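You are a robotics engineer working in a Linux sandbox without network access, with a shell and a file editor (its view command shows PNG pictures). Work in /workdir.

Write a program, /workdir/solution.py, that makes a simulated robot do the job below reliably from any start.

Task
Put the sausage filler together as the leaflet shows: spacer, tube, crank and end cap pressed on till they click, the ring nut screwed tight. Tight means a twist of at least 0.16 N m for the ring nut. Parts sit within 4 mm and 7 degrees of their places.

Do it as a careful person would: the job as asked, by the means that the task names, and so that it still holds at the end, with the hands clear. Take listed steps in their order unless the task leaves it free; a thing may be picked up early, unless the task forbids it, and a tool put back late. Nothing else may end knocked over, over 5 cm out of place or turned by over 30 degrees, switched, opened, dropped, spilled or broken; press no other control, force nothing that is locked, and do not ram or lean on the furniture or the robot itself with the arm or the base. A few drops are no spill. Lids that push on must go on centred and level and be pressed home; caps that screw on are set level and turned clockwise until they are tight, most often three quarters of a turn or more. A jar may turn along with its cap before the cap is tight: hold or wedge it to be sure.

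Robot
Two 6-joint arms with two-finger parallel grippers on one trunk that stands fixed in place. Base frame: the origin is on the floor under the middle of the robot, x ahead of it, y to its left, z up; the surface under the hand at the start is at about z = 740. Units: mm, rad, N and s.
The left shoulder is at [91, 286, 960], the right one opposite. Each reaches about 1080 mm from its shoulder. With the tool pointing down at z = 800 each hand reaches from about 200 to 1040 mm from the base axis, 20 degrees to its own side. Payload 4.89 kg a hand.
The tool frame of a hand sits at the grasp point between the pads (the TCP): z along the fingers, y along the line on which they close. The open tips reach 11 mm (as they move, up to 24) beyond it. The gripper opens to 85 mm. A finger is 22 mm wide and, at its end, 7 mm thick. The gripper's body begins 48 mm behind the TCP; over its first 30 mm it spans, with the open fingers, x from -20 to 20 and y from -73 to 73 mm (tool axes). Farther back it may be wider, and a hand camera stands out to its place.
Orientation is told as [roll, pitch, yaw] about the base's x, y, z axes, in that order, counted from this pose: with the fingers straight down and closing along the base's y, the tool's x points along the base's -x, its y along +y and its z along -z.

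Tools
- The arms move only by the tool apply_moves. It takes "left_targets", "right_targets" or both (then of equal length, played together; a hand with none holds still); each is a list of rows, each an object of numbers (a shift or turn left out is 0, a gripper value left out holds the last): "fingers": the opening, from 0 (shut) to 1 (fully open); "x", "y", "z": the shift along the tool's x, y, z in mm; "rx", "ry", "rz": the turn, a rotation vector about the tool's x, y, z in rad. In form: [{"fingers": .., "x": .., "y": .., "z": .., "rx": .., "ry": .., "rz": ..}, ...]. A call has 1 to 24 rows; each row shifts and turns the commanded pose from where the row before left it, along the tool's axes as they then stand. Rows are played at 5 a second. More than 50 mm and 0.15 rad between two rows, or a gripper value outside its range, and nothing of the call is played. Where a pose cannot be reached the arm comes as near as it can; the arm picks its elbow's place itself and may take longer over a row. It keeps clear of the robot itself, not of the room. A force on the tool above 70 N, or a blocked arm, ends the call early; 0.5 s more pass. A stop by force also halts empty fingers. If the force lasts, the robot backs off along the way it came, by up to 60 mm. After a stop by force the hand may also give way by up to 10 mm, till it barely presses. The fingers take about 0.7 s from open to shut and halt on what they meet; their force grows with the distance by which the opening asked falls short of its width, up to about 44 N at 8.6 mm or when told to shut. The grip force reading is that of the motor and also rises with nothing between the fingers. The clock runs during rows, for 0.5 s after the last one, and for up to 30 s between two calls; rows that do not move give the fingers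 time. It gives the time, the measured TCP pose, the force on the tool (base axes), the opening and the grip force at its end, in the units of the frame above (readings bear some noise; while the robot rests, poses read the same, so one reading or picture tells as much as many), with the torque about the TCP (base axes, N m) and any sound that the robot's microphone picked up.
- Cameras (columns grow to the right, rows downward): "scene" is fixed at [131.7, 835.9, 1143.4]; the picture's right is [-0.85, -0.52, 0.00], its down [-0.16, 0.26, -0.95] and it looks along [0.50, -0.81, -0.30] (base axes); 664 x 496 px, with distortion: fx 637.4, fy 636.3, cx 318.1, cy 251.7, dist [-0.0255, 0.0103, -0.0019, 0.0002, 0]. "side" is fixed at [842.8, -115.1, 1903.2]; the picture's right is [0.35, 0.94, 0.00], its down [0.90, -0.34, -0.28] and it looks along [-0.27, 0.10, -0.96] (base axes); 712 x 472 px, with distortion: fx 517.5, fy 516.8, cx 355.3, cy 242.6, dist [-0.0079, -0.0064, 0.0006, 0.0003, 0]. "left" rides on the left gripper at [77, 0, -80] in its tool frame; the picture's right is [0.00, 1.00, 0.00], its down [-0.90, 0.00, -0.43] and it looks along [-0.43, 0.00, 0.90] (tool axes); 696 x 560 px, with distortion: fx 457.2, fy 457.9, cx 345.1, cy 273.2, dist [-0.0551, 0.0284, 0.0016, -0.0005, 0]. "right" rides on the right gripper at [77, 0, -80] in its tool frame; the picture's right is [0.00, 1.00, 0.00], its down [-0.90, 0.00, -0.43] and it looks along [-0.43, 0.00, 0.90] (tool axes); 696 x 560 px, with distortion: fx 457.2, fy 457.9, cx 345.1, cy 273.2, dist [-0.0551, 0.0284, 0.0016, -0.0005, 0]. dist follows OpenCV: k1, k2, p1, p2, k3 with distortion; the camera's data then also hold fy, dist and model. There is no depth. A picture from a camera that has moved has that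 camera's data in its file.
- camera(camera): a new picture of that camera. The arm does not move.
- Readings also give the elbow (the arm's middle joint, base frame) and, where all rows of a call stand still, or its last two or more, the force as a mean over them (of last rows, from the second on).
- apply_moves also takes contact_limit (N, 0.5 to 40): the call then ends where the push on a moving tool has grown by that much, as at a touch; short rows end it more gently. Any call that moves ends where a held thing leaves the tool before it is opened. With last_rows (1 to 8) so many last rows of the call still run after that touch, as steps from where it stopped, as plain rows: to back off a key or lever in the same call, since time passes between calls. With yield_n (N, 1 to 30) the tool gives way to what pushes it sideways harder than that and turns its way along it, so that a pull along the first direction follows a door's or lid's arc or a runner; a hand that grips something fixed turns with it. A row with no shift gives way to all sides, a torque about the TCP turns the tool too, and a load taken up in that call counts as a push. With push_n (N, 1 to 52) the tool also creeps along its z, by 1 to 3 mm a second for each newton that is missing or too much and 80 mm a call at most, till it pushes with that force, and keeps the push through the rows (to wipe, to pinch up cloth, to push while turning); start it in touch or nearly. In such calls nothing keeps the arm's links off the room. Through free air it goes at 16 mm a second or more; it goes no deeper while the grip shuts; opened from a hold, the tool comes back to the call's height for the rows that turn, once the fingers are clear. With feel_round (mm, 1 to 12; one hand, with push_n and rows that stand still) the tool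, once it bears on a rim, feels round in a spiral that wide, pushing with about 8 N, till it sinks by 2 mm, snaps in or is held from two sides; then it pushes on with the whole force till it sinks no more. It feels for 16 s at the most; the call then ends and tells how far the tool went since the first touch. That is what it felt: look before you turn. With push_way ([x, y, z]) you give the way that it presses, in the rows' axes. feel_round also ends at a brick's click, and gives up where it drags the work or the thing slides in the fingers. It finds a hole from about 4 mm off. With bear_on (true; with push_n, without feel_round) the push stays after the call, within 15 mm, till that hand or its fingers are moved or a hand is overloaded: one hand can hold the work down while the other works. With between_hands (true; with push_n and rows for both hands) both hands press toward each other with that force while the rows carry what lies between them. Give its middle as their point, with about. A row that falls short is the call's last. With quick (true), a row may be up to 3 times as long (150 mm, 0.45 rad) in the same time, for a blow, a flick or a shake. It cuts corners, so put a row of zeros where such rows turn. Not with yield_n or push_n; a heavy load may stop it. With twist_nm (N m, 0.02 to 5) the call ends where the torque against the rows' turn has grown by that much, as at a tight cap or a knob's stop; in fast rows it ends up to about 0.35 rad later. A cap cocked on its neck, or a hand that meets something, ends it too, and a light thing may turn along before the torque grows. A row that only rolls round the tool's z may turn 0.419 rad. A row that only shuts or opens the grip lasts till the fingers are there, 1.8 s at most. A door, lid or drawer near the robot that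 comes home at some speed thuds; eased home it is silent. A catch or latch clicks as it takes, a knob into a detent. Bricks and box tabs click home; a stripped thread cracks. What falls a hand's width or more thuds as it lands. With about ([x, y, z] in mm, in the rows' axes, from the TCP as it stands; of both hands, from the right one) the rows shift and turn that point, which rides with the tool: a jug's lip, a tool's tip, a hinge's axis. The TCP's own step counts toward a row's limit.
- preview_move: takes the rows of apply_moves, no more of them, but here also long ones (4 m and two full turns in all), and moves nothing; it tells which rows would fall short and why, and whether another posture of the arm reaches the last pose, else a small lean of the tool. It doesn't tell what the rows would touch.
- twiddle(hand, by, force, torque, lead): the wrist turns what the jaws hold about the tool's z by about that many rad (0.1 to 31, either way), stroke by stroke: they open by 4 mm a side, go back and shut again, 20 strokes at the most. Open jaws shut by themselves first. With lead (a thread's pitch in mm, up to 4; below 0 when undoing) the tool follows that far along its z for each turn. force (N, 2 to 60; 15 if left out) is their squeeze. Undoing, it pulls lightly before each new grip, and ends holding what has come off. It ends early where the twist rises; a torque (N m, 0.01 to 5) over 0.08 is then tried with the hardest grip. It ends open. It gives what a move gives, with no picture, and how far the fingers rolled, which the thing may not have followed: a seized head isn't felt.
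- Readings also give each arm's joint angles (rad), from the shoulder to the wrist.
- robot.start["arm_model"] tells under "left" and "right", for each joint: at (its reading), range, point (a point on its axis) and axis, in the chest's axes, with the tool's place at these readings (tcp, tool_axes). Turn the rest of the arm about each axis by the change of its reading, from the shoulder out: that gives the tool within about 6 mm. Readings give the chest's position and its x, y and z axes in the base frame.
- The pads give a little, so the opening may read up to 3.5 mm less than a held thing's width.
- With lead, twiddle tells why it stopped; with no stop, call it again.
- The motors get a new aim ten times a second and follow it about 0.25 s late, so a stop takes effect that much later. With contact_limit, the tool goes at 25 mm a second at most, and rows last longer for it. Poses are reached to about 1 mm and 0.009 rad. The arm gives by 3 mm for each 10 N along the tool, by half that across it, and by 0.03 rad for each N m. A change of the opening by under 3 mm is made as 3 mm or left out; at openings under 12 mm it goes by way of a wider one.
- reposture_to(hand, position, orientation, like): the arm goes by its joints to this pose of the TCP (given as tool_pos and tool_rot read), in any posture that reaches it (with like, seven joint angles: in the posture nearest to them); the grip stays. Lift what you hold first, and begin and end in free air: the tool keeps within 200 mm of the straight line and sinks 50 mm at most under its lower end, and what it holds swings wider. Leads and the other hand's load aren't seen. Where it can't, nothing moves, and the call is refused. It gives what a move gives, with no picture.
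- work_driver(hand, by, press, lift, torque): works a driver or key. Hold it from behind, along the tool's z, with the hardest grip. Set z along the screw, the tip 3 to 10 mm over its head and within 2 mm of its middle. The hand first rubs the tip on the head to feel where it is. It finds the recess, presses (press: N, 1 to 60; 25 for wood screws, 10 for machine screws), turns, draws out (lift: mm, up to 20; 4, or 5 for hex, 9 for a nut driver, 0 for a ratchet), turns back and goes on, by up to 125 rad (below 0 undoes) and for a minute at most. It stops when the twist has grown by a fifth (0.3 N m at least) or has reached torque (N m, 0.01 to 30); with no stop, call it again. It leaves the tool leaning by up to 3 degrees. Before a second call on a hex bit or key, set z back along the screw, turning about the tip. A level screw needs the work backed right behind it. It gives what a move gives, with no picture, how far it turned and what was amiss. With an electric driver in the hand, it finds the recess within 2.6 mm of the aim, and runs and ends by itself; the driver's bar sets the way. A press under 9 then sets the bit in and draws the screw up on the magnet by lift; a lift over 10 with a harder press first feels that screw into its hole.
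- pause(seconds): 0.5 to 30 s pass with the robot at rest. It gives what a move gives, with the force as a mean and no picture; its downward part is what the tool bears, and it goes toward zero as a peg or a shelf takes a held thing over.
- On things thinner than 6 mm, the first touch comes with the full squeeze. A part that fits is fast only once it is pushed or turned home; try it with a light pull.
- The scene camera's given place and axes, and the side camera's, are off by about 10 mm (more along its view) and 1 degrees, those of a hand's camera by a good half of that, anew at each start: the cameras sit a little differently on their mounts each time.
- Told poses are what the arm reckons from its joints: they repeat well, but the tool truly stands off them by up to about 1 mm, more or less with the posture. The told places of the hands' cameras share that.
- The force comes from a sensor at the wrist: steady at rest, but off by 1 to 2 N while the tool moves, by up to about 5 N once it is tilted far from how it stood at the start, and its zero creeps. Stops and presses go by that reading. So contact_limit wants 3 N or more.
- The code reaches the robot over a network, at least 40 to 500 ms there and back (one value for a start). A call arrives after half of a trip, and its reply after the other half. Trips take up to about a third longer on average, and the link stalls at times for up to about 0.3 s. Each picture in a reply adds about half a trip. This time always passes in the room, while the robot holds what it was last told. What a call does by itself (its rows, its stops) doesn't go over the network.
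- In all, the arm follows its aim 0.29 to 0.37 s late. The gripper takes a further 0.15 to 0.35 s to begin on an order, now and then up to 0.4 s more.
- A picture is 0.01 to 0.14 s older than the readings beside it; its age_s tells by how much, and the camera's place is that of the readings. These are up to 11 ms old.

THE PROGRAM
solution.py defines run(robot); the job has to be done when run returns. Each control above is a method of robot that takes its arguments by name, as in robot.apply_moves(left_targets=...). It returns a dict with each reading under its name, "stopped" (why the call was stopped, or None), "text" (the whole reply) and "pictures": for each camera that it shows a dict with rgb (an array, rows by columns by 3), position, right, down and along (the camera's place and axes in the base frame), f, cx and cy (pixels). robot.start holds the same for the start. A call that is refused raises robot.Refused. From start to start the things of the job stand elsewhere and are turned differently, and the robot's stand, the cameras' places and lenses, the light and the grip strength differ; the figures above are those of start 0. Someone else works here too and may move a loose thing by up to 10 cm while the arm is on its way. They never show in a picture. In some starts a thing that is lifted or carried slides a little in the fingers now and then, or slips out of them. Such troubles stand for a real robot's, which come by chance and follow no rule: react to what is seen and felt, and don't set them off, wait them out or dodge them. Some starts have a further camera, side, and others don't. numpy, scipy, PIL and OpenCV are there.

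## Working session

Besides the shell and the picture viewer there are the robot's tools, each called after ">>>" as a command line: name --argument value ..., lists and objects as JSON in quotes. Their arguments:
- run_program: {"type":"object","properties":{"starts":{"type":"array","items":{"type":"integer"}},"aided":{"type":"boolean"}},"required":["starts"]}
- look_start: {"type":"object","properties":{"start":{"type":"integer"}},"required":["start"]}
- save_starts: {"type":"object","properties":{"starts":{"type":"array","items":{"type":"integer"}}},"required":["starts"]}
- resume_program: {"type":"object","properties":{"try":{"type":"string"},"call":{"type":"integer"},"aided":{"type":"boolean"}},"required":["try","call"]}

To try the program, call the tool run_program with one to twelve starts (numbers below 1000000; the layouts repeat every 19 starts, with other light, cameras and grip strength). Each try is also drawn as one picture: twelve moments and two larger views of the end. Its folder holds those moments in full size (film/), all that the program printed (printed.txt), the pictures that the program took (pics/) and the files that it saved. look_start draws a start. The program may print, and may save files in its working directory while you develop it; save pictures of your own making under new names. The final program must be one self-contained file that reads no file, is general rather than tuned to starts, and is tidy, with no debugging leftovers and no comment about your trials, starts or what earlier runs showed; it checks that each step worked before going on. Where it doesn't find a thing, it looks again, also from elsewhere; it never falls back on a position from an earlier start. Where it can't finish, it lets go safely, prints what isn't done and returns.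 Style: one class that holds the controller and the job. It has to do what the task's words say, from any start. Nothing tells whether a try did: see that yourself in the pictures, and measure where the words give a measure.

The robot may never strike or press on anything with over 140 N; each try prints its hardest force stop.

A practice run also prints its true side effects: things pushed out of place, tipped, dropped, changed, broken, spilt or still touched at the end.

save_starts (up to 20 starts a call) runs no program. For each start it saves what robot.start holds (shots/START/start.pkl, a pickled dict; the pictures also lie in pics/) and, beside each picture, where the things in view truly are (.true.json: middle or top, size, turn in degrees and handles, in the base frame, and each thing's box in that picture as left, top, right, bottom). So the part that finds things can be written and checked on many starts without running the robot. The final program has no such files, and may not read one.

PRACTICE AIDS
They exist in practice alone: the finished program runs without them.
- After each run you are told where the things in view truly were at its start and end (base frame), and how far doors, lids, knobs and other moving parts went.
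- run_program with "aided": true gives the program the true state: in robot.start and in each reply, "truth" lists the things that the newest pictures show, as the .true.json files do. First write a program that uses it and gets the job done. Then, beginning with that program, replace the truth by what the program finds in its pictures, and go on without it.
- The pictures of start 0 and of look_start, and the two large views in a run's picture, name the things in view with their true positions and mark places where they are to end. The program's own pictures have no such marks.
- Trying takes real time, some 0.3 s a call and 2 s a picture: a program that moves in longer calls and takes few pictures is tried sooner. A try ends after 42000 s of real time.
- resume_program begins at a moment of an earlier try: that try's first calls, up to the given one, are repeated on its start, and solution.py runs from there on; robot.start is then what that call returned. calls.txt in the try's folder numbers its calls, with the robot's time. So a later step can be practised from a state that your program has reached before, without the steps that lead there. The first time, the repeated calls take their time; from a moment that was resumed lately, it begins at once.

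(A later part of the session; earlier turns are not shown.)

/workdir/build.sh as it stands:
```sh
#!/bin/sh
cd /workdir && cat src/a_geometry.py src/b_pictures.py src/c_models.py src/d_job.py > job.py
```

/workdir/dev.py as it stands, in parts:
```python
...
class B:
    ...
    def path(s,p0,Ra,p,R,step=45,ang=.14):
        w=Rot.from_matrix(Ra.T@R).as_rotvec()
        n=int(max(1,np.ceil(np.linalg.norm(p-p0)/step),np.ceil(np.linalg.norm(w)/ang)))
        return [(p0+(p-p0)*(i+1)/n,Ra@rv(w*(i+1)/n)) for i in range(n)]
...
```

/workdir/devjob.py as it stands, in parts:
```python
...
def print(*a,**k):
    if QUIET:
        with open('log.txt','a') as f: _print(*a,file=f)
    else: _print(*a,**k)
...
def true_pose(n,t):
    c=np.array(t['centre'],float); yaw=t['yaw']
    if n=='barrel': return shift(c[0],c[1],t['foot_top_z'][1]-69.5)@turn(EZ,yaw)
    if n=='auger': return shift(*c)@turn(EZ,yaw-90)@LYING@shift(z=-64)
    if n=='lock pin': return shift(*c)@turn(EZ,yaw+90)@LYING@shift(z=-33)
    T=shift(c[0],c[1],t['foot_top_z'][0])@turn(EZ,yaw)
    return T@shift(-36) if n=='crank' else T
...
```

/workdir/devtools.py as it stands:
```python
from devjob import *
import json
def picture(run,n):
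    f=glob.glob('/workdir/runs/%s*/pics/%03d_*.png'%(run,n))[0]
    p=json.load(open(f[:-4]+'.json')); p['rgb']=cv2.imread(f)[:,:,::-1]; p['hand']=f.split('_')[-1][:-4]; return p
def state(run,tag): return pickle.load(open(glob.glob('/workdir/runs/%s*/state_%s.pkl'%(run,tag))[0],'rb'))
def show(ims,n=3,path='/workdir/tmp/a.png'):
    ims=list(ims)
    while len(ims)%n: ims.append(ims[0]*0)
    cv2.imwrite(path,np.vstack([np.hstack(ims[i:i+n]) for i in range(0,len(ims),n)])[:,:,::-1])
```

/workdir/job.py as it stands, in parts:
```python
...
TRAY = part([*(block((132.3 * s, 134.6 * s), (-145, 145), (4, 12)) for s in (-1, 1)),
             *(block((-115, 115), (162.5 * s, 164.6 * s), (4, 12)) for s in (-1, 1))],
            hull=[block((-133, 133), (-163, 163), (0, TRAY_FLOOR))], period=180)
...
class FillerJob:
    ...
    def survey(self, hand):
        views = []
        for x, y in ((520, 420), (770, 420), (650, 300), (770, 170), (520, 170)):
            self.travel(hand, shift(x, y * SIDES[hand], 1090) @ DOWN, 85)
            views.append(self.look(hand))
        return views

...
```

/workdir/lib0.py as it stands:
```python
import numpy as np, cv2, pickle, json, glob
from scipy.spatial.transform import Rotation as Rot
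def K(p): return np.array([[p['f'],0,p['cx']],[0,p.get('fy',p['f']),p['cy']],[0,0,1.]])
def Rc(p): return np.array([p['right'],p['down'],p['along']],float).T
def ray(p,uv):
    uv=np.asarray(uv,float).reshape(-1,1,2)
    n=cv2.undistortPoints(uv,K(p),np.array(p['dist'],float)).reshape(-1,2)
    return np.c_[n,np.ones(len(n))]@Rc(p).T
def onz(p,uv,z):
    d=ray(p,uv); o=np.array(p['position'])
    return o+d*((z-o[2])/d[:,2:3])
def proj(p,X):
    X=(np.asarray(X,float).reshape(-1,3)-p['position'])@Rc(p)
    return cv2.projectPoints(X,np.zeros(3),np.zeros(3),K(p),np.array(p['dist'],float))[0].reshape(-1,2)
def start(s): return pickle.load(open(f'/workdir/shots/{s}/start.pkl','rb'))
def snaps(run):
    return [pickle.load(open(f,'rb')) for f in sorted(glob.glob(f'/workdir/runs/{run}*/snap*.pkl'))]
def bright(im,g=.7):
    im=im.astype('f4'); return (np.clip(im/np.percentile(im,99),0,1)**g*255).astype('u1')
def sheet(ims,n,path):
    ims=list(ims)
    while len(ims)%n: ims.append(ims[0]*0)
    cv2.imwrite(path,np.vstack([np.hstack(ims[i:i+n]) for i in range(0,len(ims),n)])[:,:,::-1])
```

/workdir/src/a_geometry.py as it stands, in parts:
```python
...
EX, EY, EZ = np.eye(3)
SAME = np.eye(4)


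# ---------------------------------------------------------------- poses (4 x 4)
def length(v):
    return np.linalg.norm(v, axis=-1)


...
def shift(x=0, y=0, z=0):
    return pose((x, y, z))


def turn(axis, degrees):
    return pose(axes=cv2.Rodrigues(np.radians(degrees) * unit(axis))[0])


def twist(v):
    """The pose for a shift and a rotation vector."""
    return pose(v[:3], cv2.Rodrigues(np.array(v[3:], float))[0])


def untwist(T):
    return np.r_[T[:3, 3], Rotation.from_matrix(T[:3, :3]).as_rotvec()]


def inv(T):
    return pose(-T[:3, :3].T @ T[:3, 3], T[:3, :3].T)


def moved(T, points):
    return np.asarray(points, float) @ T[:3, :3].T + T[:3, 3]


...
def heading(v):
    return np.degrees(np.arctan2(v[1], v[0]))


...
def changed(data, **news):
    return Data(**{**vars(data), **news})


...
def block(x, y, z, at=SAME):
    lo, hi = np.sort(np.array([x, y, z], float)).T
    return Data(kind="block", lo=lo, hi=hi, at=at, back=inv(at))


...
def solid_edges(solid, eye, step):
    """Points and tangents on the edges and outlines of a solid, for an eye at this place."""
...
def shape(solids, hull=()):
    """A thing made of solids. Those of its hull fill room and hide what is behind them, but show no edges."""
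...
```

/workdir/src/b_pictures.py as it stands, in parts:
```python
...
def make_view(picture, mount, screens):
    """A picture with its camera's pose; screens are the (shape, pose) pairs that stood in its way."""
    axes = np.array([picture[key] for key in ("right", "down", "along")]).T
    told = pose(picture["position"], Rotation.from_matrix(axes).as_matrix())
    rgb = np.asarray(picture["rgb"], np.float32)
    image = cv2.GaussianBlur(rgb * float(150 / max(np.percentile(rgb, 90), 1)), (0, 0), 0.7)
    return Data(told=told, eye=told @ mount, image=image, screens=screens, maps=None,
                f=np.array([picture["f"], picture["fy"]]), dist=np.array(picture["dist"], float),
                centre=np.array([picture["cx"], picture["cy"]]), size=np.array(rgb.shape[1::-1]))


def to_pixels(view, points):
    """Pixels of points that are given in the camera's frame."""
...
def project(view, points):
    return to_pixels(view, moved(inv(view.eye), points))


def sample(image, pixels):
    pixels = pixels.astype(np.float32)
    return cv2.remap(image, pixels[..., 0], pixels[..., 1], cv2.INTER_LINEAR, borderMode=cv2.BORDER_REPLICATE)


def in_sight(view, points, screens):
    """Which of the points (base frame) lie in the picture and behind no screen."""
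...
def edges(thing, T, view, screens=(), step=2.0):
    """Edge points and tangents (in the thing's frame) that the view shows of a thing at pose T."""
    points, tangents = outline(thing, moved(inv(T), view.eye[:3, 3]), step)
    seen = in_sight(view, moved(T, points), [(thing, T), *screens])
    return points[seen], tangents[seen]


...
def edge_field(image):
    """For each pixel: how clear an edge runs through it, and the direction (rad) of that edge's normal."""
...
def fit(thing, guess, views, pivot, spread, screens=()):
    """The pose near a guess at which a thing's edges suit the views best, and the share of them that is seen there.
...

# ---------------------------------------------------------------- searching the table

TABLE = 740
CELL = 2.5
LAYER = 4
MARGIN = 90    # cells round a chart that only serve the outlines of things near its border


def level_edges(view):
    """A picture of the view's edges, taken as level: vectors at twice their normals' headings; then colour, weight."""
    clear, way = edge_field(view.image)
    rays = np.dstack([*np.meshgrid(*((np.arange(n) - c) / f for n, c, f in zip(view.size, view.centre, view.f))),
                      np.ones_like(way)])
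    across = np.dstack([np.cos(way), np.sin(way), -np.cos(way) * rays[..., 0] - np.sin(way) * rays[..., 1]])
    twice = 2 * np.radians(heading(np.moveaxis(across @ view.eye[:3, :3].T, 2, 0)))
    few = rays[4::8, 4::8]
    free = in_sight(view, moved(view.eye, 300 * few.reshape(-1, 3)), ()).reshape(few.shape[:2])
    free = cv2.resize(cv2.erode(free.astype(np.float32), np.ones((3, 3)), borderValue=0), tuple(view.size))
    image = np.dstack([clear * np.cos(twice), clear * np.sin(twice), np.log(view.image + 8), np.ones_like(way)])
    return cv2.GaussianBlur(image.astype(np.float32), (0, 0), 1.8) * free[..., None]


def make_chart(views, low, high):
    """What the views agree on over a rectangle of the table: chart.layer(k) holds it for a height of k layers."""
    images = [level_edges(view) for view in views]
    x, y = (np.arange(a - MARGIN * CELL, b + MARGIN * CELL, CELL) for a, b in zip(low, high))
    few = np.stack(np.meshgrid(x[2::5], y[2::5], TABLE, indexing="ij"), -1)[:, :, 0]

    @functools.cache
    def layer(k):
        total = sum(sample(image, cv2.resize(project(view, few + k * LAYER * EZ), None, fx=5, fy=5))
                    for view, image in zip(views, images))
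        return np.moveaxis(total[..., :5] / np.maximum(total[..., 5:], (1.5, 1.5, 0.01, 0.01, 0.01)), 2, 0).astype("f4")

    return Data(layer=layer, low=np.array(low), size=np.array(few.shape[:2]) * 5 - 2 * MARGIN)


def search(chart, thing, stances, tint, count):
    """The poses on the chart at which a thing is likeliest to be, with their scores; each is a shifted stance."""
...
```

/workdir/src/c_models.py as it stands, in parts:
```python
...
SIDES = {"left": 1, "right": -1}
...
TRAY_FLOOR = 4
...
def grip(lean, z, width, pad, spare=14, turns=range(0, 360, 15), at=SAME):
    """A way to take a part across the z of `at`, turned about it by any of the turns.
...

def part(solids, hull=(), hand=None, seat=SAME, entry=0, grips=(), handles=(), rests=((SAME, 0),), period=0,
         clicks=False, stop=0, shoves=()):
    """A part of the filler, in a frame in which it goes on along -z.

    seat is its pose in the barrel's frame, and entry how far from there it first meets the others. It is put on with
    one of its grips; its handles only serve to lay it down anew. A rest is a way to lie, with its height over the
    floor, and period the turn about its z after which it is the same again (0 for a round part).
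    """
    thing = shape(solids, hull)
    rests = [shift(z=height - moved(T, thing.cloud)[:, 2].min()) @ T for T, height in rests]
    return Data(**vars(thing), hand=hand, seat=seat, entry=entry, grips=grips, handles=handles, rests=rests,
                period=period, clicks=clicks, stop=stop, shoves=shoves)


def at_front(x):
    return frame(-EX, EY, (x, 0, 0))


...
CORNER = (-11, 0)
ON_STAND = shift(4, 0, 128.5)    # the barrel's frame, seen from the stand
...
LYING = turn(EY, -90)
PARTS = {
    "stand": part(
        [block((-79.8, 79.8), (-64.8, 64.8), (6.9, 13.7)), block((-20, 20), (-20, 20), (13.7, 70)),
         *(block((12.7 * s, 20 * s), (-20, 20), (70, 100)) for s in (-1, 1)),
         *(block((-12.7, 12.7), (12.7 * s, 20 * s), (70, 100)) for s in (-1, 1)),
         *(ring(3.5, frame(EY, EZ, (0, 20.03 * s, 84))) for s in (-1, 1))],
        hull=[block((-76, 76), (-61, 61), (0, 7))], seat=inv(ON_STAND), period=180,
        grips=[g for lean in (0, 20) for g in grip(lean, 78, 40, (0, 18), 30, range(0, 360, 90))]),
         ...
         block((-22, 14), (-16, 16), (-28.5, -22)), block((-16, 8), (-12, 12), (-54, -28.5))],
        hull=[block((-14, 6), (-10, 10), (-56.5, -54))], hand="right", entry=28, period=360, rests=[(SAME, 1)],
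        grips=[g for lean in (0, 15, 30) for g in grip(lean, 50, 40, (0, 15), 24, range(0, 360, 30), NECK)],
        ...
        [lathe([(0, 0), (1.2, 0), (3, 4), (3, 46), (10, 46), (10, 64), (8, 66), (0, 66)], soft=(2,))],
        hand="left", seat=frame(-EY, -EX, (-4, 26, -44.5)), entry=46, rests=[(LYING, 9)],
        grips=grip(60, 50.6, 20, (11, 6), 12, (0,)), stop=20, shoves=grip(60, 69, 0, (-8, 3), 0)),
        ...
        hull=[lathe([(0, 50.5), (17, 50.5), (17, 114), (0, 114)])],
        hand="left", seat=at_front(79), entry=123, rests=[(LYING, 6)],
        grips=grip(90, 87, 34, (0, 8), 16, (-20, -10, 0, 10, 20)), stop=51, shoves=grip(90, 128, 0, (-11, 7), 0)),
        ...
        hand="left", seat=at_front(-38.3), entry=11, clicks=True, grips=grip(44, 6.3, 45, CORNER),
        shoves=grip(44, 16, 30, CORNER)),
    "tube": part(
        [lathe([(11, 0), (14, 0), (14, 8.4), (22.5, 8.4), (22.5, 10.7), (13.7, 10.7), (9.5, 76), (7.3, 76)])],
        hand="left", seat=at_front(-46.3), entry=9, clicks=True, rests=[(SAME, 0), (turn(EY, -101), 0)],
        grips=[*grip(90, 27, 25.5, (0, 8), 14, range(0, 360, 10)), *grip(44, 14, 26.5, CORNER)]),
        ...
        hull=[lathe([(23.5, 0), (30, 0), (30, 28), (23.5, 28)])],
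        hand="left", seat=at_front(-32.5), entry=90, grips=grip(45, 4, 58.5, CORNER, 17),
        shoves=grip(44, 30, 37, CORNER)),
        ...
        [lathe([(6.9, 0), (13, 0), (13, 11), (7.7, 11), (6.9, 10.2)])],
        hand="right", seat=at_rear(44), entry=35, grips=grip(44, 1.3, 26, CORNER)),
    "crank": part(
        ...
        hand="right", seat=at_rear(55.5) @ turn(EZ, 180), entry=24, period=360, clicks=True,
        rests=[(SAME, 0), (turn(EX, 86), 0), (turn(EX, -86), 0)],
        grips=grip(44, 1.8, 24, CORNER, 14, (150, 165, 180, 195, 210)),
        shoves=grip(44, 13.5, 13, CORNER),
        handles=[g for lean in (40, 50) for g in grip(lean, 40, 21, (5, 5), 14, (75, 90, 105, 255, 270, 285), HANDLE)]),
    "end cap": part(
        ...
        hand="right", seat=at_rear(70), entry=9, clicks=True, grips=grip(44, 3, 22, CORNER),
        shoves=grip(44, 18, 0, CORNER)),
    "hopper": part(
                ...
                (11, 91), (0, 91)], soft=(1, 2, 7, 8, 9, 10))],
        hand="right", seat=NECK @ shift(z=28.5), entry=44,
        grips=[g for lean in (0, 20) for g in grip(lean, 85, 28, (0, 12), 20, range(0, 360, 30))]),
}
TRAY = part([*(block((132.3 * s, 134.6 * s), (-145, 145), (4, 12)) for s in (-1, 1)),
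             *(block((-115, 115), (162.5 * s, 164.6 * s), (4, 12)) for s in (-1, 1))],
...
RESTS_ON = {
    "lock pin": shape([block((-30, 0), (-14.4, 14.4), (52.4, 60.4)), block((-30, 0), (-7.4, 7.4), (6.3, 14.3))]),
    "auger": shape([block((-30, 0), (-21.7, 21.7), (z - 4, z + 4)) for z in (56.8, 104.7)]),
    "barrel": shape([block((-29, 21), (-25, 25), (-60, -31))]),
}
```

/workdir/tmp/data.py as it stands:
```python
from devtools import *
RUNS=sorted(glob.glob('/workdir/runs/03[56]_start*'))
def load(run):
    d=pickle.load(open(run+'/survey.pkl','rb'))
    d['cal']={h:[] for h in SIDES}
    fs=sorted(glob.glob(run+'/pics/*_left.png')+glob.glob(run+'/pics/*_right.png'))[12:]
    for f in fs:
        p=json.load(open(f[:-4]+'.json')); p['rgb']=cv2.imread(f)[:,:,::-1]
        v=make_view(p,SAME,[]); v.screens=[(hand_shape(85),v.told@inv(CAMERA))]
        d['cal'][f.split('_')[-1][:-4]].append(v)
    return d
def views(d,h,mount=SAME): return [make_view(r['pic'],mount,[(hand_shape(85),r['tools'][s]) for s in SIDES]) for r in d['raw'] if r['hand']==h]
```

View /workdir/tmp/a.png

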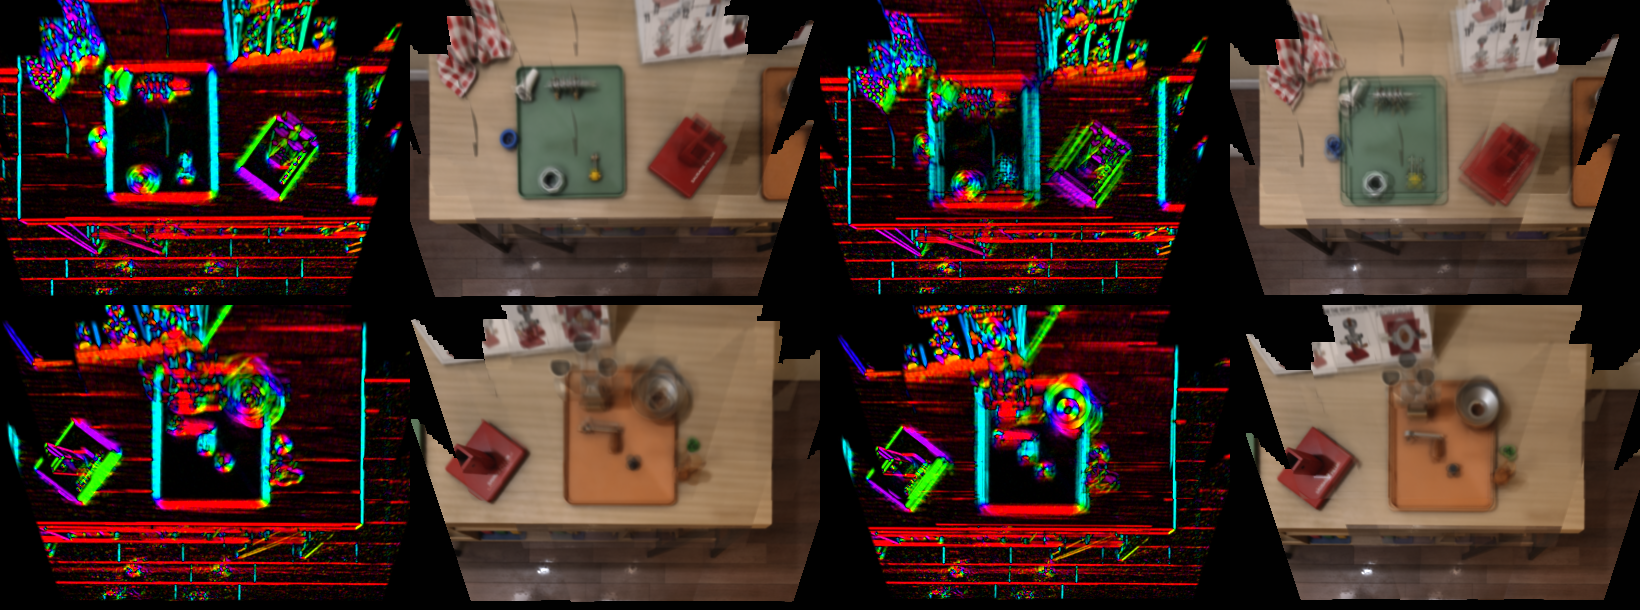

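```bash
cd /workdir && python - <<'E'
s=open('/workdir/src/b_pictures.py').read()
s=s.replace("np.ones((3, 3)), borderValue=0)","np.ones((5, 5)))")
s=s.replace('''

# ---------------------------------------------------------------- searching the table

TABLE = 740
''','''

def find_mount(thing, guess, views, mount):
    """Where a camera is, seen from where it is told to be, from its views of a thing that stands on the table.

    Gives that mount, the thing's pose, and how many of the views bear them out.
    """
    level = shift(*guess[:2, 3], TABLE) @ turn(EZ, heading(guess[:, 0]))
    x = np.r_[untwist(mount), np.zeros(6)]

    def misses(x):
        rows = [(to_pixels(view, moved(inv(view.told @ twist(x[:6])) @ level @ twist(x[6:]), points)) - pixels).ravel()
                * weight for view, points, pixels, weight in seen]
        return np.concatenate([*rows, x / (6, 6, 6, 0.015, 0.015, 0.015, 30, 30, 0.7, 0.002, 0.002, 0.2)])

    for spread in (8, 3, 1.5):
        T, seen = level @ twist(x[6:]), []
        for view in views:
            view.eye = view.told @ twist(x[:6])
            found = fit(thing, T, [view], T @ shift(*thing.middle), spread * np.array([1, 1, 1, 0.2, 0.2, 0.3]))
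            if found.share > 0.5:
                points = edges(thing, found.pose, view)[0]
                weight = 5 * found.share ** 3 / np.sqrt(len(points))
                seen.append((view, points, project(view, moved(found.swollen, points)), weight))
        x = least_squares(misses, x, x_scale="jac").x
    return twist(x[:6]), level @ twist(x[6:]), len(seen)


# ---------------------------------------------------------------- searching the table

''')
open('/workdir/src/b_pictures.py','w').write(s)
s=open('/workdir/src/a_geometry.py').read()
s=s.replace("SAME = np.eye(4)\n","SAME = np.eye(4)\nTABLE = 740\n")
open('/workdir/src/a_geometry.py','w').write(s)
E
./build.sh
cat > tmp/t2.py <<'E'
sys=__import__('sys'); sys.path.insert(0,'/workdir/tmp')
from data import *
import devjob; job.fit=devjob._fit
out={}
def one(run):
    d=load(run); res={}; line=run[-7:]
    t=true_pose('stand',d['truth']['stand'])
    for h in SIDES:
        m,T,n=find_mount(PARTS['stand'],t@shift(4,-5)@turn(EZ,2),d['cal'][h],SAME); res[h]=m
        x=untwist(m); x0=untwist(d['mounts'][h])
        line+=' | %s %d/%d err %s %.1f  dm %.1f %.2f'%(h[0],n,len(d['cal'][h]),np.round((T-t)[:3,3],1),heading((inv(t)@T)[:,0]),length(x[:3]-x0[:3]),np.degrees(length(x[3:]-x0[3:])))
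    return run,res,line
import multiprocessing as mp
cv2.setNumThreads(1)
for run,res,line in mp.Pool(2).imap(one,RUNS): print(line); out[run]=res
pickle.dump(out,open('tmp/mounts.pkl','wb'))
E
time OMP_NUM_THREADS=1 ./py tmp/t2.py
```

```text
start19 | l 6/6 err [-0.7  0.6 -0.9] -0.2  dm 0.3 0.07 | r 6/6 err [-0.6  0.6 -1. ] -0.4  dm 0.4 0.07
start20 | l 6/6 err [-0.  -0.1 -0.4] 0.4  dm 1.2 0.18 | r 6/6 err [ 0.7 -0.5 -1.1] 0.4  dm 4.4 0.37
start21 | l 6/6 err [-0.7  0.9 -0.4] 0.4  dm 1.7 0.27 | r 6/6 err [ 0.6 -0.  -0.3] 0.4  dm 4.2 0.53
start22 | l 6/6 err [ 1.3  0.6 -0.2] -0.3  dm 1.0 0.06 | r 6/6 err [0.4 0.1 0.1] -0.0  dm 12.7 1.69
start23 | l 6/6 err [ 0.1 -1.  -0.9] 0.4  dm 0.4 0.07 | r 6/6 err [-0.7 -0.  -0.1] 0.3  dm 0.6 0.16
start24 | l 6/6 err [ 0.4  0.2 -0.2] -0.4  dm 0.2 0.03 | r 6/6 err [ 0.1 -0.4 -0.6] -0.6  dm 2.1 0.35
start25 | l 3/3 err [-0.6  1.7 -0.1] 1.0  dm 0.4 0.09 | r 6/6 err [ 0.6 -0.5 -0.1] 0.6  dm 0.3 0.12
start26 | l 6/6 err [-0.1 -0.5  0.3] -0.2  dm 0.5 0.14 | r 3/3 err [-1.2  0.4  0.3] 0.0  dm 3.2 0.20
start27 | l 6/6 err [-0.8  1.3 -0.5] 0.2  dm 2.6 0.27 | r 6/6 err [-0.5  0.9 -1. ] 0.2  dm 0.2 0.04
start28 | l 6/6 err [-0.2  0.3  0.6] -0.1  dm 0.7 0.18 | r 6/6 err [ 0.3 -0.2  0.1] -0.3  dm 5.5 0.39
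start29 | l 6/6 err [ 0.5  0.2 -0. ] -0.1  dm 4.3 0.32 | r 5/5 err [ 0.8  0.2 -0.2] 0.4  dm 1.6 0.23
start30 | l 6/6 err [-0.3 -0.8 -0.5] -0.4  dm 4.9 0.26 | r 6/6 err [-1.3  0.9  0. ] -0.2  dm 0.8 0.16
start31 | l 6/6 err [-0.8  0.8  0.3] -0.1  dm 2.1 0.35 | r 6/6 err [ 0.2 -0.1 -0.3] -0.3  dm 5.3 0.71
start32 | l 6/6 err [-0.1  0.4 -0.2] 0.1  dm 0.5 0.12 | r 6/6 err [0.7 1.1 0.1] 0.3  dm 2.8 0.35
start33 | l 6/6 err [ 0.3 -0.1  0.2] 0.5  dm 1.1 0.25 | r 6/6 err [-0.3  0.2 -0.6] 0.6  dm 0.6 0.10
start34 | l 6/6 err [-0.8  0.2 -0.7] 0.1  dm 9.2 0.93 | r 6/6 err [-0.8  0.9 -0.8] 0.0  dm 0.7 0.15
start35 | l 6/6 err [-0.3  0.4 -0.9] -0.2  dm 1.7 0.32 | r 6/6 err [-0.   0.6 -0.7] -0.0  dm 2.2 0.21
start36 | l 3/3 err [0.7 1.3 0.2] -0.1  dm 0.4 0.10 | r 3/3 err [ 0.   0.8 -0.1] -0.4  dm 0.9 0.44
start37 | l 6/6 err [ 0.2  0.6 -0.2] 0.2  dm 10.2 1.49 | r 6/6 err [-0.   1.  -0.5] 0.8  dm 0.5 0.16
real	0m51.347s
user	1m35.519s
sys	0m1.441s
```

```bash
cd /workdir && cat > tmp/t3.py <<'E'
sys=__import__('sys'); sys.path.insert(0,'/workdir/tmp')
from data import *
import devjob; job.fit=devjob._fit
M=pickle.load(open('tmp/mounts.pkl','rb'))
TINT={'stand':(1,-1,0,0.6),'spacer':(-1,0,1,0),'thrust collar':(-1,1,0,0),'end cap':(-1/3,-1/3,-1/3,-4.3),'green tray':None,'orange tray':None}
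def stances(p,yaws=None,floor=2):
    out=[]
    for rest in p.rests:
        rest=shift(*-moved(rest,p.middle)[:2],floor)@rest
        span=p.period or 360*(rest[2,2]<.99)
        out+=[turn(EZ,y)@rest for y in (yaws or np.arange(0,span+.1,360/p.radius))]
    return out
def one(run):
    d=load(run); line=run[-2:]; t=d['truth']; t0=time.time()
    for h in SIDES:
        s=SIDES[h]
        for cal in (0,1):
            c=make_chart(views(d,h,M[run][h] if cal else SAME),(460,min(-160*s,660*s)),(1040,max(-160*s,660*s)))
            for n in ((('stand','green tray') if h=='left' else ('stand','orange tray')) if not cal else ('spacer','tube','ring nut') if h=='left' else ('thrust collar','crank','end cap','hopper','pusher')):
                p=PARTS.get(n,TRAY)
                r=search(c,p,stances(p,range(-102,-77,2) if p is TRAY else None,2*cal),TINT.get(n),8)
                if n not in t: continue
                e=[length(moved(T,p.middle)[:2]-t[n]['centre'][:2]) for T,_ in r]
                good=[i for i,x in enumerate(e) if x<14]; bad=[r[i][1] for i,x in enumerate(e) if x>25]
                line+=' %s:%s/%d/%d'%(n.split()[-1][:3],good[0] if good else 'X',100*r[good[0]][1] if good else 0,100*max(bad or [0]))
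    return line+' %.0fs'%(time.time()-t0)
import multiprocessing as mp
cv2.setNumThreads(1)
for line in mp.Pool(2).imap(one,RUNS): print(line)
E
time OMP_NUM_THREADS=1 ./py tmp/t3.py
```

```text
19 sta:0/16/7 tra:0/42/27 spa:0/42/-12 tub:0/39/34 nut:1/32/32 sta:0/1/-3 tra:0/44/30 col:0/18/-12 cra:X/0/39 cap:1/26/34 hop:0/34/16 pus:1/13/20 7s
20 sta:0/24/9 tra:0/46/27 spa:0/42/4 tub:0/48/30 nut:1/25/32 sta:0/-1/-6 tra:0/36/24 col:0/9/3 cra:X/0/38 cap:0/50/22 hop:0/55/12 pus:5/14/18 7s
21 sta:0/28/5 tra:0/58/38 spa:0/50/0 tub:1/33/35 nut:0/48/38 sta:0/13/-1 tra:0/46/29 col:0/41/6 cra:3/37/40 cap:0/52/44 hop:0/56/17 pus:0/36/18 7s
22 sta:0/28/9 tra:0/60/38 spa:0/33/8 tub:0/38/32 nut:0/56/30 sta:0/-1/-5 tra:0/38/32 col:0/43/4 cra:1/40/40 cap:0/48/48 hop:0/49/12 pus:0/31/17 7s
23 sta:0/14/0 tra:0/49/32 spa:0/49/-2 tub:0/46/35 nut:0/39/35 sta:0/11/0 tra:0/36/27 col:0/2/-4 cra:X/0/40 cap:0/30/26 hop:0/51/17 pus:0/22/18 7s
24 sta:0/4/-3 tra:0/52/30 spa:0/49/-2 tub:0/52/32 nut:0/38/38 sta:0/12/1 tra:0/42/28 col:0/9/6 cra:X/0/43 cap:0/51/21 hop:0/31/20 pus:6/12/23 7s
25 sta:0/15/0 tra:0/63/40 spa:0/45/4 tub:0/48/34 nut:0/58/42 sta:0/28/4 tra:0/49/33 col:0/42/9 cra:0/42/36 cap:0/52/43 hop:0/49/12 pus:0/26/20 7s
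26 sta:0/29/7 tra:0/58/38 spa:0/41/6 tub:0/42/34 nut:0/54/44 sta:0/3/-2 tra:0/56/40 col:0/41/1 cra:0/45/38 cap:0/46/45 hop:0/51/17 pus:0/33/18 7s
27 sta:0/1/-5 tra:0/49/31 spa:0/50/1 tub:0/47/31 nut:1/35/36 sta:0/27/8 tra:0/42/30 col:1/9/12 cra:0/39/38 cap:1/23/28 hop:0/50/17 pus:0/27/21 7s
28 sta:0/21/5 tra:0/54/34 spa:0/47/1 tub:0/42/35 nut:1/38/39 sta:0/9/-2 tra:0/43/31 col:0/39/3 cra:0/42/36 cap:1/44/50 hop:0/53/15 pus:0/28/18 7s
29 sta:0/21/4 tra:0/45/31 spa:0/34/0 tub:0/50/27 nut:0/53/30 sta:0/-2/-6 tra:0/47/34 col:0/40/-5 cra:X/0/39 cap:3/19/48 hop:0/51/17 pus:0/39/19 7s
30 sta:0/22/3 tra:0/47/29 spa:0/51/-6 tub:0/50/36 nut:0/39/38 sta:0/6/2 tra:0/48/31 col:0/10/-9 cra:X/0/37 cap:0/26/21 hop:0/56/12 pus:0/20/17 7s
31 sta:4/-4/-1 tra:0/52/36 spa:0/47/0 tub:0/46/32 nut:0/49/37 sta:0/7/2 tra:0/46/32 col:0/6/1 cra:0/41/39 cap:0/48/25 hop:0/47/18 pus:0/30/20 7s
32 sta:0/-2/-7 tra:0/50/30 spa:0/34/7 tub:0/50/30 nut:0/37/28 sta:0/1/-4 tra:0/41/29 col:0/13/-7 cra:X/0/38 cap:0/33/21 hop:0/44/16 pus:1/16/20 7s
33 sta:0/17/-1 tra:0/53/36 spa:0/46/0 tub:0/39/35 nut:0/45/40 sta:0/18/2 tra:0/51/36 col:0/38/13 cra:2/37/39 cap:1/24/46 hop:0/42/18 pus:0/33/22 7s
34 sta:0/13/0 tra:0/46/29 spa:0/47/-1 tub:0/52/32 nut:1/38/39 sta:0/9/1 tra:0/45/37 col:0/20/-5 cra:X/0/39 cap:3/20/24 hop:0/55/15 pus:1/20/23 6s
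35 sta:0/10/0 tra:0/50/32 spa:0/52/5 tub:0/51/42 nut:0/55/37 sta:0/6/-4 tra:0/46/27 col:0/10/6 cra:X/0/39 cap:0/50/18 hop:0/34/16 pus:0/23/22 7s
36 sta:0/27/7 tra:0/62/38 spa:0/44/1 tub:0/42/33 nut:0/51/42 sta:0/21/-1 tra:0/54/38 col:0/39/6 cra:0/37/36 cap:0/51/42 hop:0/47/13 pus:0/35/14 7s
37 sta:0/5/0 tra:0/55/37 spa:0/47/1 tub:0/47/35 nut:0/56/42 sta:0/24/2 tra:0/46/37 col:0/41/5 cra:X/0/41 cap:0/49/47 hop:0/30/18 pus:0/27/25 7s
real	1m12.685s
user	2m14.785s
sys	0m2.002s
```

```bash
cd /workdir && python - <<'E'
s=open('/workdir/src/b_pictures.py').read()
a=s.index("def level_edges"); b=s.index("    x, y = (np.arange(a - MARGIN")
s=s[:a]+'''def level_edges(view):
    """A picture of the view's edges, taken as level: vectors at twice their normals' headings; then colour, weight."""
    clear, way = edge_field(view.image)
    x, y = np.meshgrid(*((np.arange(n) - c) / f for n, c, f in zip(view.size, view.centre, view.f)))
    across = np.tensordot(view.eye[:3, :3], [np.cos(way), np.sin(way), -np.cos(way) * x - np.sin(way) * y], 1)
    twice = 2 * np.radians(heading(across))
    image = np.dstack([clear * np.cos(twice), clear * np.sin(twice), np.log(view.image + 8), np.ones_like(way)])
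    return cv2.GaussianBlur(image.astype(np.float32), (0, 0), 1.8)


def uncovered(view, things):
    """1 for the pixels that show none of the things, else 0."""
    free = np.pad(np.ones(view.size[::-1] - 2, np.float32), 1)
    for thing, T in things:
        for solid in thing.solids:
            points = moved(inv(view.eye) @ T, solid_edges(changed(solid, soft=()), 1e4 * EZ, 6.0)[0])
            if np.any(points[:, 2] > 20):
                corners = cv2.convexHull(to_pixels(view, points[points[:, 2] > 20]).astype(np.int32))
                cv2.fillConvexPoly(free, corners, 0)
    return cv2.erode(free, np.ones((11, 11)))


def make_chart(views, low, high, known):
    """What the views agree on over a rectangle of the table, known things left out: layer(k) holds it k layers up."""
    for view in views:
        view.levels = level_edges(view) if view.levels is None else view.levels
    images = [view.levels * uncovered(view, [*view.screens, *known])[..., None] for view in views]
'''+s[b:]
s=s.replace("screens=screens, maps=None,","screens=screens, maps=None, levels=None,")
open('/workdir/src/b_pictures.py','w').write(s)
E
./build.sh
python - <<'E'
s=open('/workdir/tmp/t3.py').read()
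a=s.index("        for cal in"); b=s.index("                if n not in t")
s=s[:a]+'''        for cal in (0,1):
            vs=views(d,h,M[run][h] if cal else SAME); known=[]
            if cal:
                known=[(PARTS[n],true_pose(n,t[n])) for n in ('stand','barrel','auger','lock pin')]+[(TRAY,shift(*t[n]['centre'][:2],TABLE)@turn(EZ,t[n]['yaw'])) for n in ('green tray','orange tray') if n in t]
                known+=[(RESTS_ON[n],true_pose(n,t[n])) for n in RESTS_ON]
            for n in ((('stand','green tray') if h=='left' else ('stand','orange tray')) if not cal else ('spacer','ring nut','tube') if h=='left' else ('hopper','thrust collar','end cap','pusher','crank')):
                p=PARTS.get(n,TRAY)
                c=make_chart(vs,(460,min(-160*s,660*s)),(1040,max(-160*s,660*s)),known)
                r=search(c,p,stances(p,range(-102,-77,2) if p is TRAY else None,2*cal),TINT.get(n),8)
                if cal and n not in ('tube','crank'): known.append((p,true_pose(n,t[n])))
'''+s[b:]
open('/workdir/tmp/t3.py','w').write(s)
E
time OMP_NUM_THREADS=1 ./py tmp/t3.py
```

```text
19 sta:0/32/16 tra:0/55/39 spa:0/49/3 nut:0/56/18 tub:0/54/27 sta:0/29/5 tra:0/56/38 hop:0/50/16 col:0/38/8 cap:0/56/20 pus:0/32/21 cra:0/41/39 8s
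20 sta:0/36/12 tra:0/62/42 spa:0/48/16 nut:0/55/30 tub:0/50/29 sta:X/0/1 tra:0/48/32 hop:0/54/17 col:0/40/3 cap:0/50/13 pus:0/36/20 cra:0/44/39 8s
21 sta:0/37/10 tra:0/66/44 spa:0/48/1 nut:0/60/19 tub:0/54/33 sta:0/30/1 tra:0/52/34 hop:0/54/14 col:0/41/5 cap:0/52/18 pus:0/30/20 cra:5/37/40 8s
22 sta:0/38/13 tra:0/61/40 spa:0/35/8 nut:0/56/19 tub:0/34/32 sta:0/15/0 tra:0/44/35 hop:0/49/14 col:0/43/4 cap:0/48/16 pus:0/35/15 cra:1/40/40 8s
23 sta:0/33/9 tra:0/63/44 spa:0/44/10 nut:0/66/19 tub:0/49/27 sta:0/32/6 tra:0/47/37 hop:0/50/16 col:0/44/15 cap:0/55/23 pus:0/33/21 cra:3/38/40 8s
24 sta:0/30/5 tra:0/64/40 spa:0/48/10 nut:0/58/17 tub:0/50/27 sta:0/30/10 tra:0/53/37 hop:0/52/20 col:0/41/6 cap:0/51/22 pus:0/33/23 cra:2/40/41 8s
25 sta:0/32/6 tra:0/63/46 spa:0/45/3 nut:0/58/13 tub:0/48/26 sta:0/36/6 tra:0/48/38 hop:0/48/11 col:0/42/9 cap:0/52/20 pus:0/39/14 cra:0/43/28 7s
26 sta:0/38/8 tra:0/59/42 spa:0/38/7 nut:0/53/15 tub:0/42/26 sta:0/31/8 tra:0/56/46 hop:0/50/14 col:0/41/4 cap:0/42/17 pus:0/35/11 cra:0/42/32 7s
27 sta:0/24/4 tra:0/59/43 spa:0/50/7 nut:0/58/24 tub:0/51/27 sta:0/39/9 tra:0/53/42 hop:0/49/18 col:0/42/12 cap:0/50/19 pus:0/34/21 cra:0/39/38 7s
28 sta:0/33/8 tra:0/63/44 spa:0/47/14 nut:0/63/21 tub:0/44/29 sta:0/27/3 tra:0/50/39 hop:0/52/16 col:0/39/1 cap:0/47/19 pus:0/34/20 cra:0/46/39 7s
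29 sta:0/26/3 tra:0/56/40 spa:0/26/3 nut:0/60/20 tub:0/50/27 sta:0/10/-1 tra:0/57/43 hop:0/51/15 col:0/40/4 cap:0/46/16 pus:0/39/18 cra:0/38/37 7s
30 sta:0/29/8 tra:0/57/36 spa:0/49/5 nut:0/61/18 tub:0/49/28 sta:0/25/4 tra:0/58/43 hop:0/56/16 col:0/42/5 cap:0/52/18 pus:0/38/18 cra:0/38/38 8s
31 sta:0/26/6 tra:0/59/44 spa:0/47/0 nut:0/59/22 tub:0/46/29 sta:0/27/9 tra:0/53/43 hop:0/48/17 col:0/40/4 cap:0/52/23 pus:0/33/19 cra:0/44/39 7s
32 sta:0/27/6 tra:0/65/35 spa:0/50/5 nut:0/63/18 tub:0/53/30 sta:0/27/5 tra:0/53/39 hop:0/47/16 col:0/43/8 cap:0/55/17 pus:0/35/20 cra:7/35/38 7s
33 sta:0/30/4 tra:0/59/39 spa:0/45/10 nut:0/65/17 tub:0/34/29 sta:0/36/9 tra:0/57/40 hop:0/48/16 col:0/38/13 cap:0/39/20 pus:0/42/22 cra:2/38/39 7s
34 sta:0/26/4 tra:0/57/41 spa:0/42/11 nut:0/63/17 tub:0/52/30 sta:0/30/6 tra:0/56/47 hop:0/55/16 col:0/43/7 cap:0/45/19 pus:0/33/22 cra:3/38/41 7s
35 sta:0/28/10 tra:0/59/44 spa:0/52/7 nut:0/63/18 tub:0/52/29 sta:0/24/1 tra:0/54/29 hop:0/49/15 col:0/40/6 cap:0/50/20 pus:0/33/23 cra:0/41/39 8s
36 sta:0/34/11 tra:0/62/44 spa:0/45/1 nut:0/51/18 tub:0/42/26 sta:0/28/3 tra:0/54/42 hop:0/50/12 col:0/39/6 cap:0/51/16 pus:0/35/12 cra:0/36/30 7s
37 sta:0/26/1 tra:0/59/41 spa:0/46/1 nut:0/56/23 tub:0/47/29 sta:0/32/6 tra:0/53/41 hop:0/45/18 col:0/41/6 cap:0/50/18 pus:0/37/23 cra:6/36/41 7s
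real	1m17.865s
user	2m24.760s
sys	0m1.884s
```

```bash
cd /workdir && cat > tmp/t4.py <<'E'
sys=__import__('sys'); sys.path.insert(0,'/workdir/tmp')
from data import *
import devjob; job.fit=devjob._fit
M=pickle.load(open('tmp/mounts.pkl','rb'))
ims=[]
for run in RUNS:
    d=load(run); T=true_pose('stand',d['truth']['stand']); out=[]
    vs=d['cal']['left']
    for v in vs: v.eye=v.told@M[run]['left']
    for flip in (0,180):
        row=[]
        for v in vs:
            pts=moved(T@turn(EZ,flip),[(x,y,14) for y in (-48,-45,-42) for x in range(-45,45)])
            seen=in_sight(v,pts,[(PARTS['stand'],T)])
            g=np.log(sample(v.image,project(v,pts)[None])[0,:,1]+20)
            row+=list(np.abs(np.diff(g))[seen[1:]&seen[:-1]])
        out.append(np.mean(row))
    print(run[-2:],np.round(out,3),end='; ')
    if len(ims)<6:
        g=np.stack(np.meshgrid(np.arange(-90,90,.5),np.arange(75,-75,-.5),14),-1)[:,:,0]
        im=bright(sample(vs[0].image,project(vs[0],moved(T,g))))
        for y in (-40,-50): im[int((75-y)*2)]=(0,255,255)
        ims.append(im)
show(ims,3)
E
./py tmp/t4.py
```

```text
19 [0.21 0.02]; 20 [0.22 0.02]; 21 [0.18 0.01]; 22 [0.22 0.03]; 23 [0.25 0.01]; 24 [0.27 0.03]; 25 [0.25 0.03]; 26 [0.18 0.02]; 27 [0.26 0.03]; 28 [0.27 0.04]; 29 [0.17 0.02]; 30 [0.22 0.02]; 31 [0.24 0.02]; 32 [0.23 0.01]; 33 [0.14 0.02]; 34 [0.23 0.03]; 35 [0.21 0.02]; 36 [0.19 0.02]; 37 [0.16 0.01]; 
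```

View /workdir/tmp/a.png

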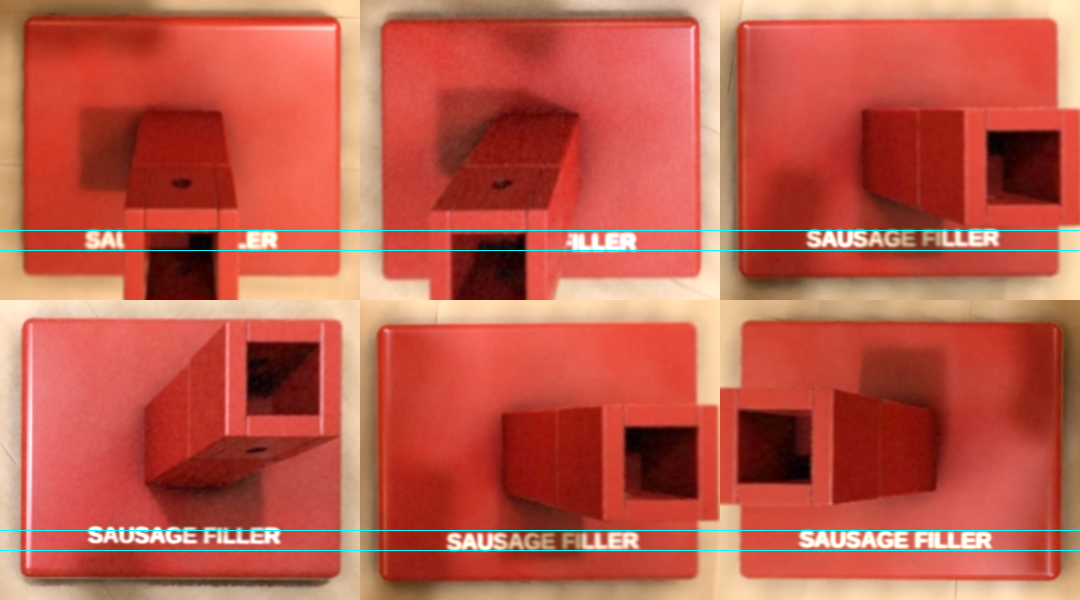

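```bash
cd /workdir && cp -r src tmp/src_v1 && python - <<'E'
s=open('/workdir/src/c_models.py').read()
a=s.index("def part("); b=s.index("def at_front")
s=s[:a]+'''def part(solids, hull=(), hand=None, seat=SAME, entry=0, stop=0, clicks=False, grips=(), handles=(), shoves=(),
         rests=(SAME,), period=0, tint=None):
    """A part of the filler, in a frame in which it goes on along -z.

    seat is its pose in the barrel's frame, entry how far from there it first meets the others, and stop how near the
    fingers can bring it. It is put on with one of its grips and pushed further with one of its shoves; its handles
    only serve to lay it down anew. The rests are its ways to lie, the handiest first, and period is the turn about z
    after which it is the same again (0 for a round part). A tint weighs the logs of red, green and blue, and tells
    what their sum should be at least.
    """
    thing = shape(solids, hull)
    rests = [shift(*-moved(T, thing.middle)[:2], -moved(T, thing.cloud)[:, 2].min()) @ T for T in rests]
    return Data(**vars(thing), hand=hand, seat=seat, entry=entry, stop=stop, clicks=clicks, grips=grips,
                handles=handles or grips, shoves=shoves, rests=rests, period=period, tint=tint)


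def stances(thing, rest):
    """The ways in which a thing may be turned as it lies on one of its rests."""
    span = 360 if rest[2, 2] < 0.99 else thing.period
    return [turn(EZ, yaw) @ rest for yaw in np.arange(-span / 2, span / 2 + 0.1, 360 / thing.radius)]


def tray(hand, cradles):
    rims = [*(block((162.5 * s, 164.6 * s), (-115, 115), (4, 12)) for s in (-1, 1)),
            *(block((-145, 145), (132.3 * s, 134.6 * s), (4, 12)) for s in (-1, 1))]
    return part(rims, [block((-163, 163), (-133, 133), (0, TRAY_FLOOR)), *cradles], hand, period=40)


'''+s[b:]
s=s.replace("seat=inv(ON_STAND), period=180,","seat=inv(ON_STAND), period=180, tint=(1, -1, 0, 0.6),")
s=s.replace("period=360, rests=[(SAME, 1)],","period=360,")
s=s.replace("rests=[(LYING, 9)]","rests=[LYING]").replace("rests=[(LYING, 6)]","rests=[LYING]")
s=s.replace("rests=[(SAME, 0), (turn(EY, -101), 0)]","rests=[SAME, turn(EY, -101)]")
s=s.replace("rests=[(SAME, 0), (turn(EX, 86), 0), (turn(EX, -86), 0)]","rests=[SAME, turn(EX, 86), turn(EX, -86)]")
s=s.replace("shoves=grip(44, 16, 30, CORNER)),","shoves=grip(44, 16, 30, CORNER), tint=(-1, 0, 1, 0)),")
s=s.replace("grips=grip(44, 1.3, 26, CORNER)),","grips=grip(44, 1.3, 26, CORNER), tint=(-1, 1, 0, 0)),")
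s=s.replace("shoves=grip(44, 18, 0, CORNER)),","shoves=grip(44, 18, 0, CORNER), tint=(-0.33, -0.33, -0.33, -4.3)),")
s=s.replace("seat=at_front(-32.5), entry=90,","seat=at_front(-32.5), entry=90,")
s=s.replace("        shoves=grip(44, 13.5, 13, CORNER),\n","")
s=s.replace("shift(z=28.5), entry=44","shift(z=29.5), entry=43")
a=s.index("TRAY = part(")
s=s[:a]+'''CRADLED = {
    "lock pin": ("green tray", shift(-126, -60, 23) @ turn(EZ, 180) @ LYING),
    "auger": ("green tray", shift(105, -73, 27) @ turn(EZ, -90) @ LYING),
    "barrel": ("orange tray", shift(90, 55.5, 61.5) @ turn(EZ, -89)),
}
TRAYS = {
    "green tray": tray("left", [block((-30, 0), (-half, half), (z - 4, z + 4), CRADLED[name][1]) for name, half, z in (
        ("lock pin", 14.4, 56.4), ("lock pin", 7.4, 10.3), ("auger", 21.7, 56.8), ("auger", 21.7, 104.7))]),
    "orange tray": tray("right", [block((-29, 21), (-25, 25), (-60, -31), CRADLED["barrel"][1])]),
}
THINGS = {
    **PARTS, **TRAYS,
    "table": shape([block((0, 1600), (-1000, 1000), (-60, 0))]),
    "leaflet": shape([block((0, 200), (-600, 600), (0, 330), turn(EY, 30))]),    # all the room that it may take
    "unseen": shape([block((300, 1200), (-800, 800), (0, 135))]),               # where parts not yet found may be
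}
ROOM = ("table", "leaflet", "unseen")

'''
open('/workdir/src/c_models.py','w').write(s)
E
./build.sh; cat > tmp/t5.py <<'E'
sys=__import__('sys'); sys.path.insert(0,'/workdir/tmp')
from data import *
for n,(tr,rel) in CRADLED.items():
    rows=[]
    for run in RUNS:
        t=pickle.load(open(run+'/survey.pkl','rb'))['truth']
        if tr not in t: continue
        T=shift(*t[tr]['centre'][:2],TABLE)@turn(EZ,t[tr]['yaw']+90)
        R=inv(T)@true_pose(n,t[n]); rows.append(R)
    print(n,np.mean(rows,0)[:3].round(2).tolist(),np.std(rows,0)[:3,3],'\n   ',rel[:3].round(2).tolist())
E
./py tmp/t5.py
```

```text
lock pin [[0.0, 0.0, -1.0, -60.08], [-0.0, 1.0, -0.0, -59.89], [1.0, 0.0, 0.0, 23.0]] [0.32 0.76 0.  ] 
    [[-0.0, -0.0, 1.0, -126.0], [0.0, -1.0, -0.0, -60.0], [1.0, 0.0, 0.0, 23.0]]
auger [[0.0, 1.0, -0.0, 104.51], [-0.0, 0.0, 1.0, -73.17], [1.0, 0.0, 0.0, 27.0]] [0.42 0.54 0.  ] 
    [[0.0, 1.0, -0.0, 105.0], [-0.0, 0.0, 1.0, -73.0], [1.0, 0.0, 0.0, 27.0]]
barrel [[0.02, 1.0, 0.0, 89.97], [-1.0, 0.02, 0.0, 56.02], [0.0, 0.0, 1.0, 61.5]] [0.44 0.48 0.  ] 
    [[0.02, 1.0, 0.0, 90.0], [-1.0, 0.02, 0.0, 55.5], [0.0, 0.0, 1.0, 61.5]]
```

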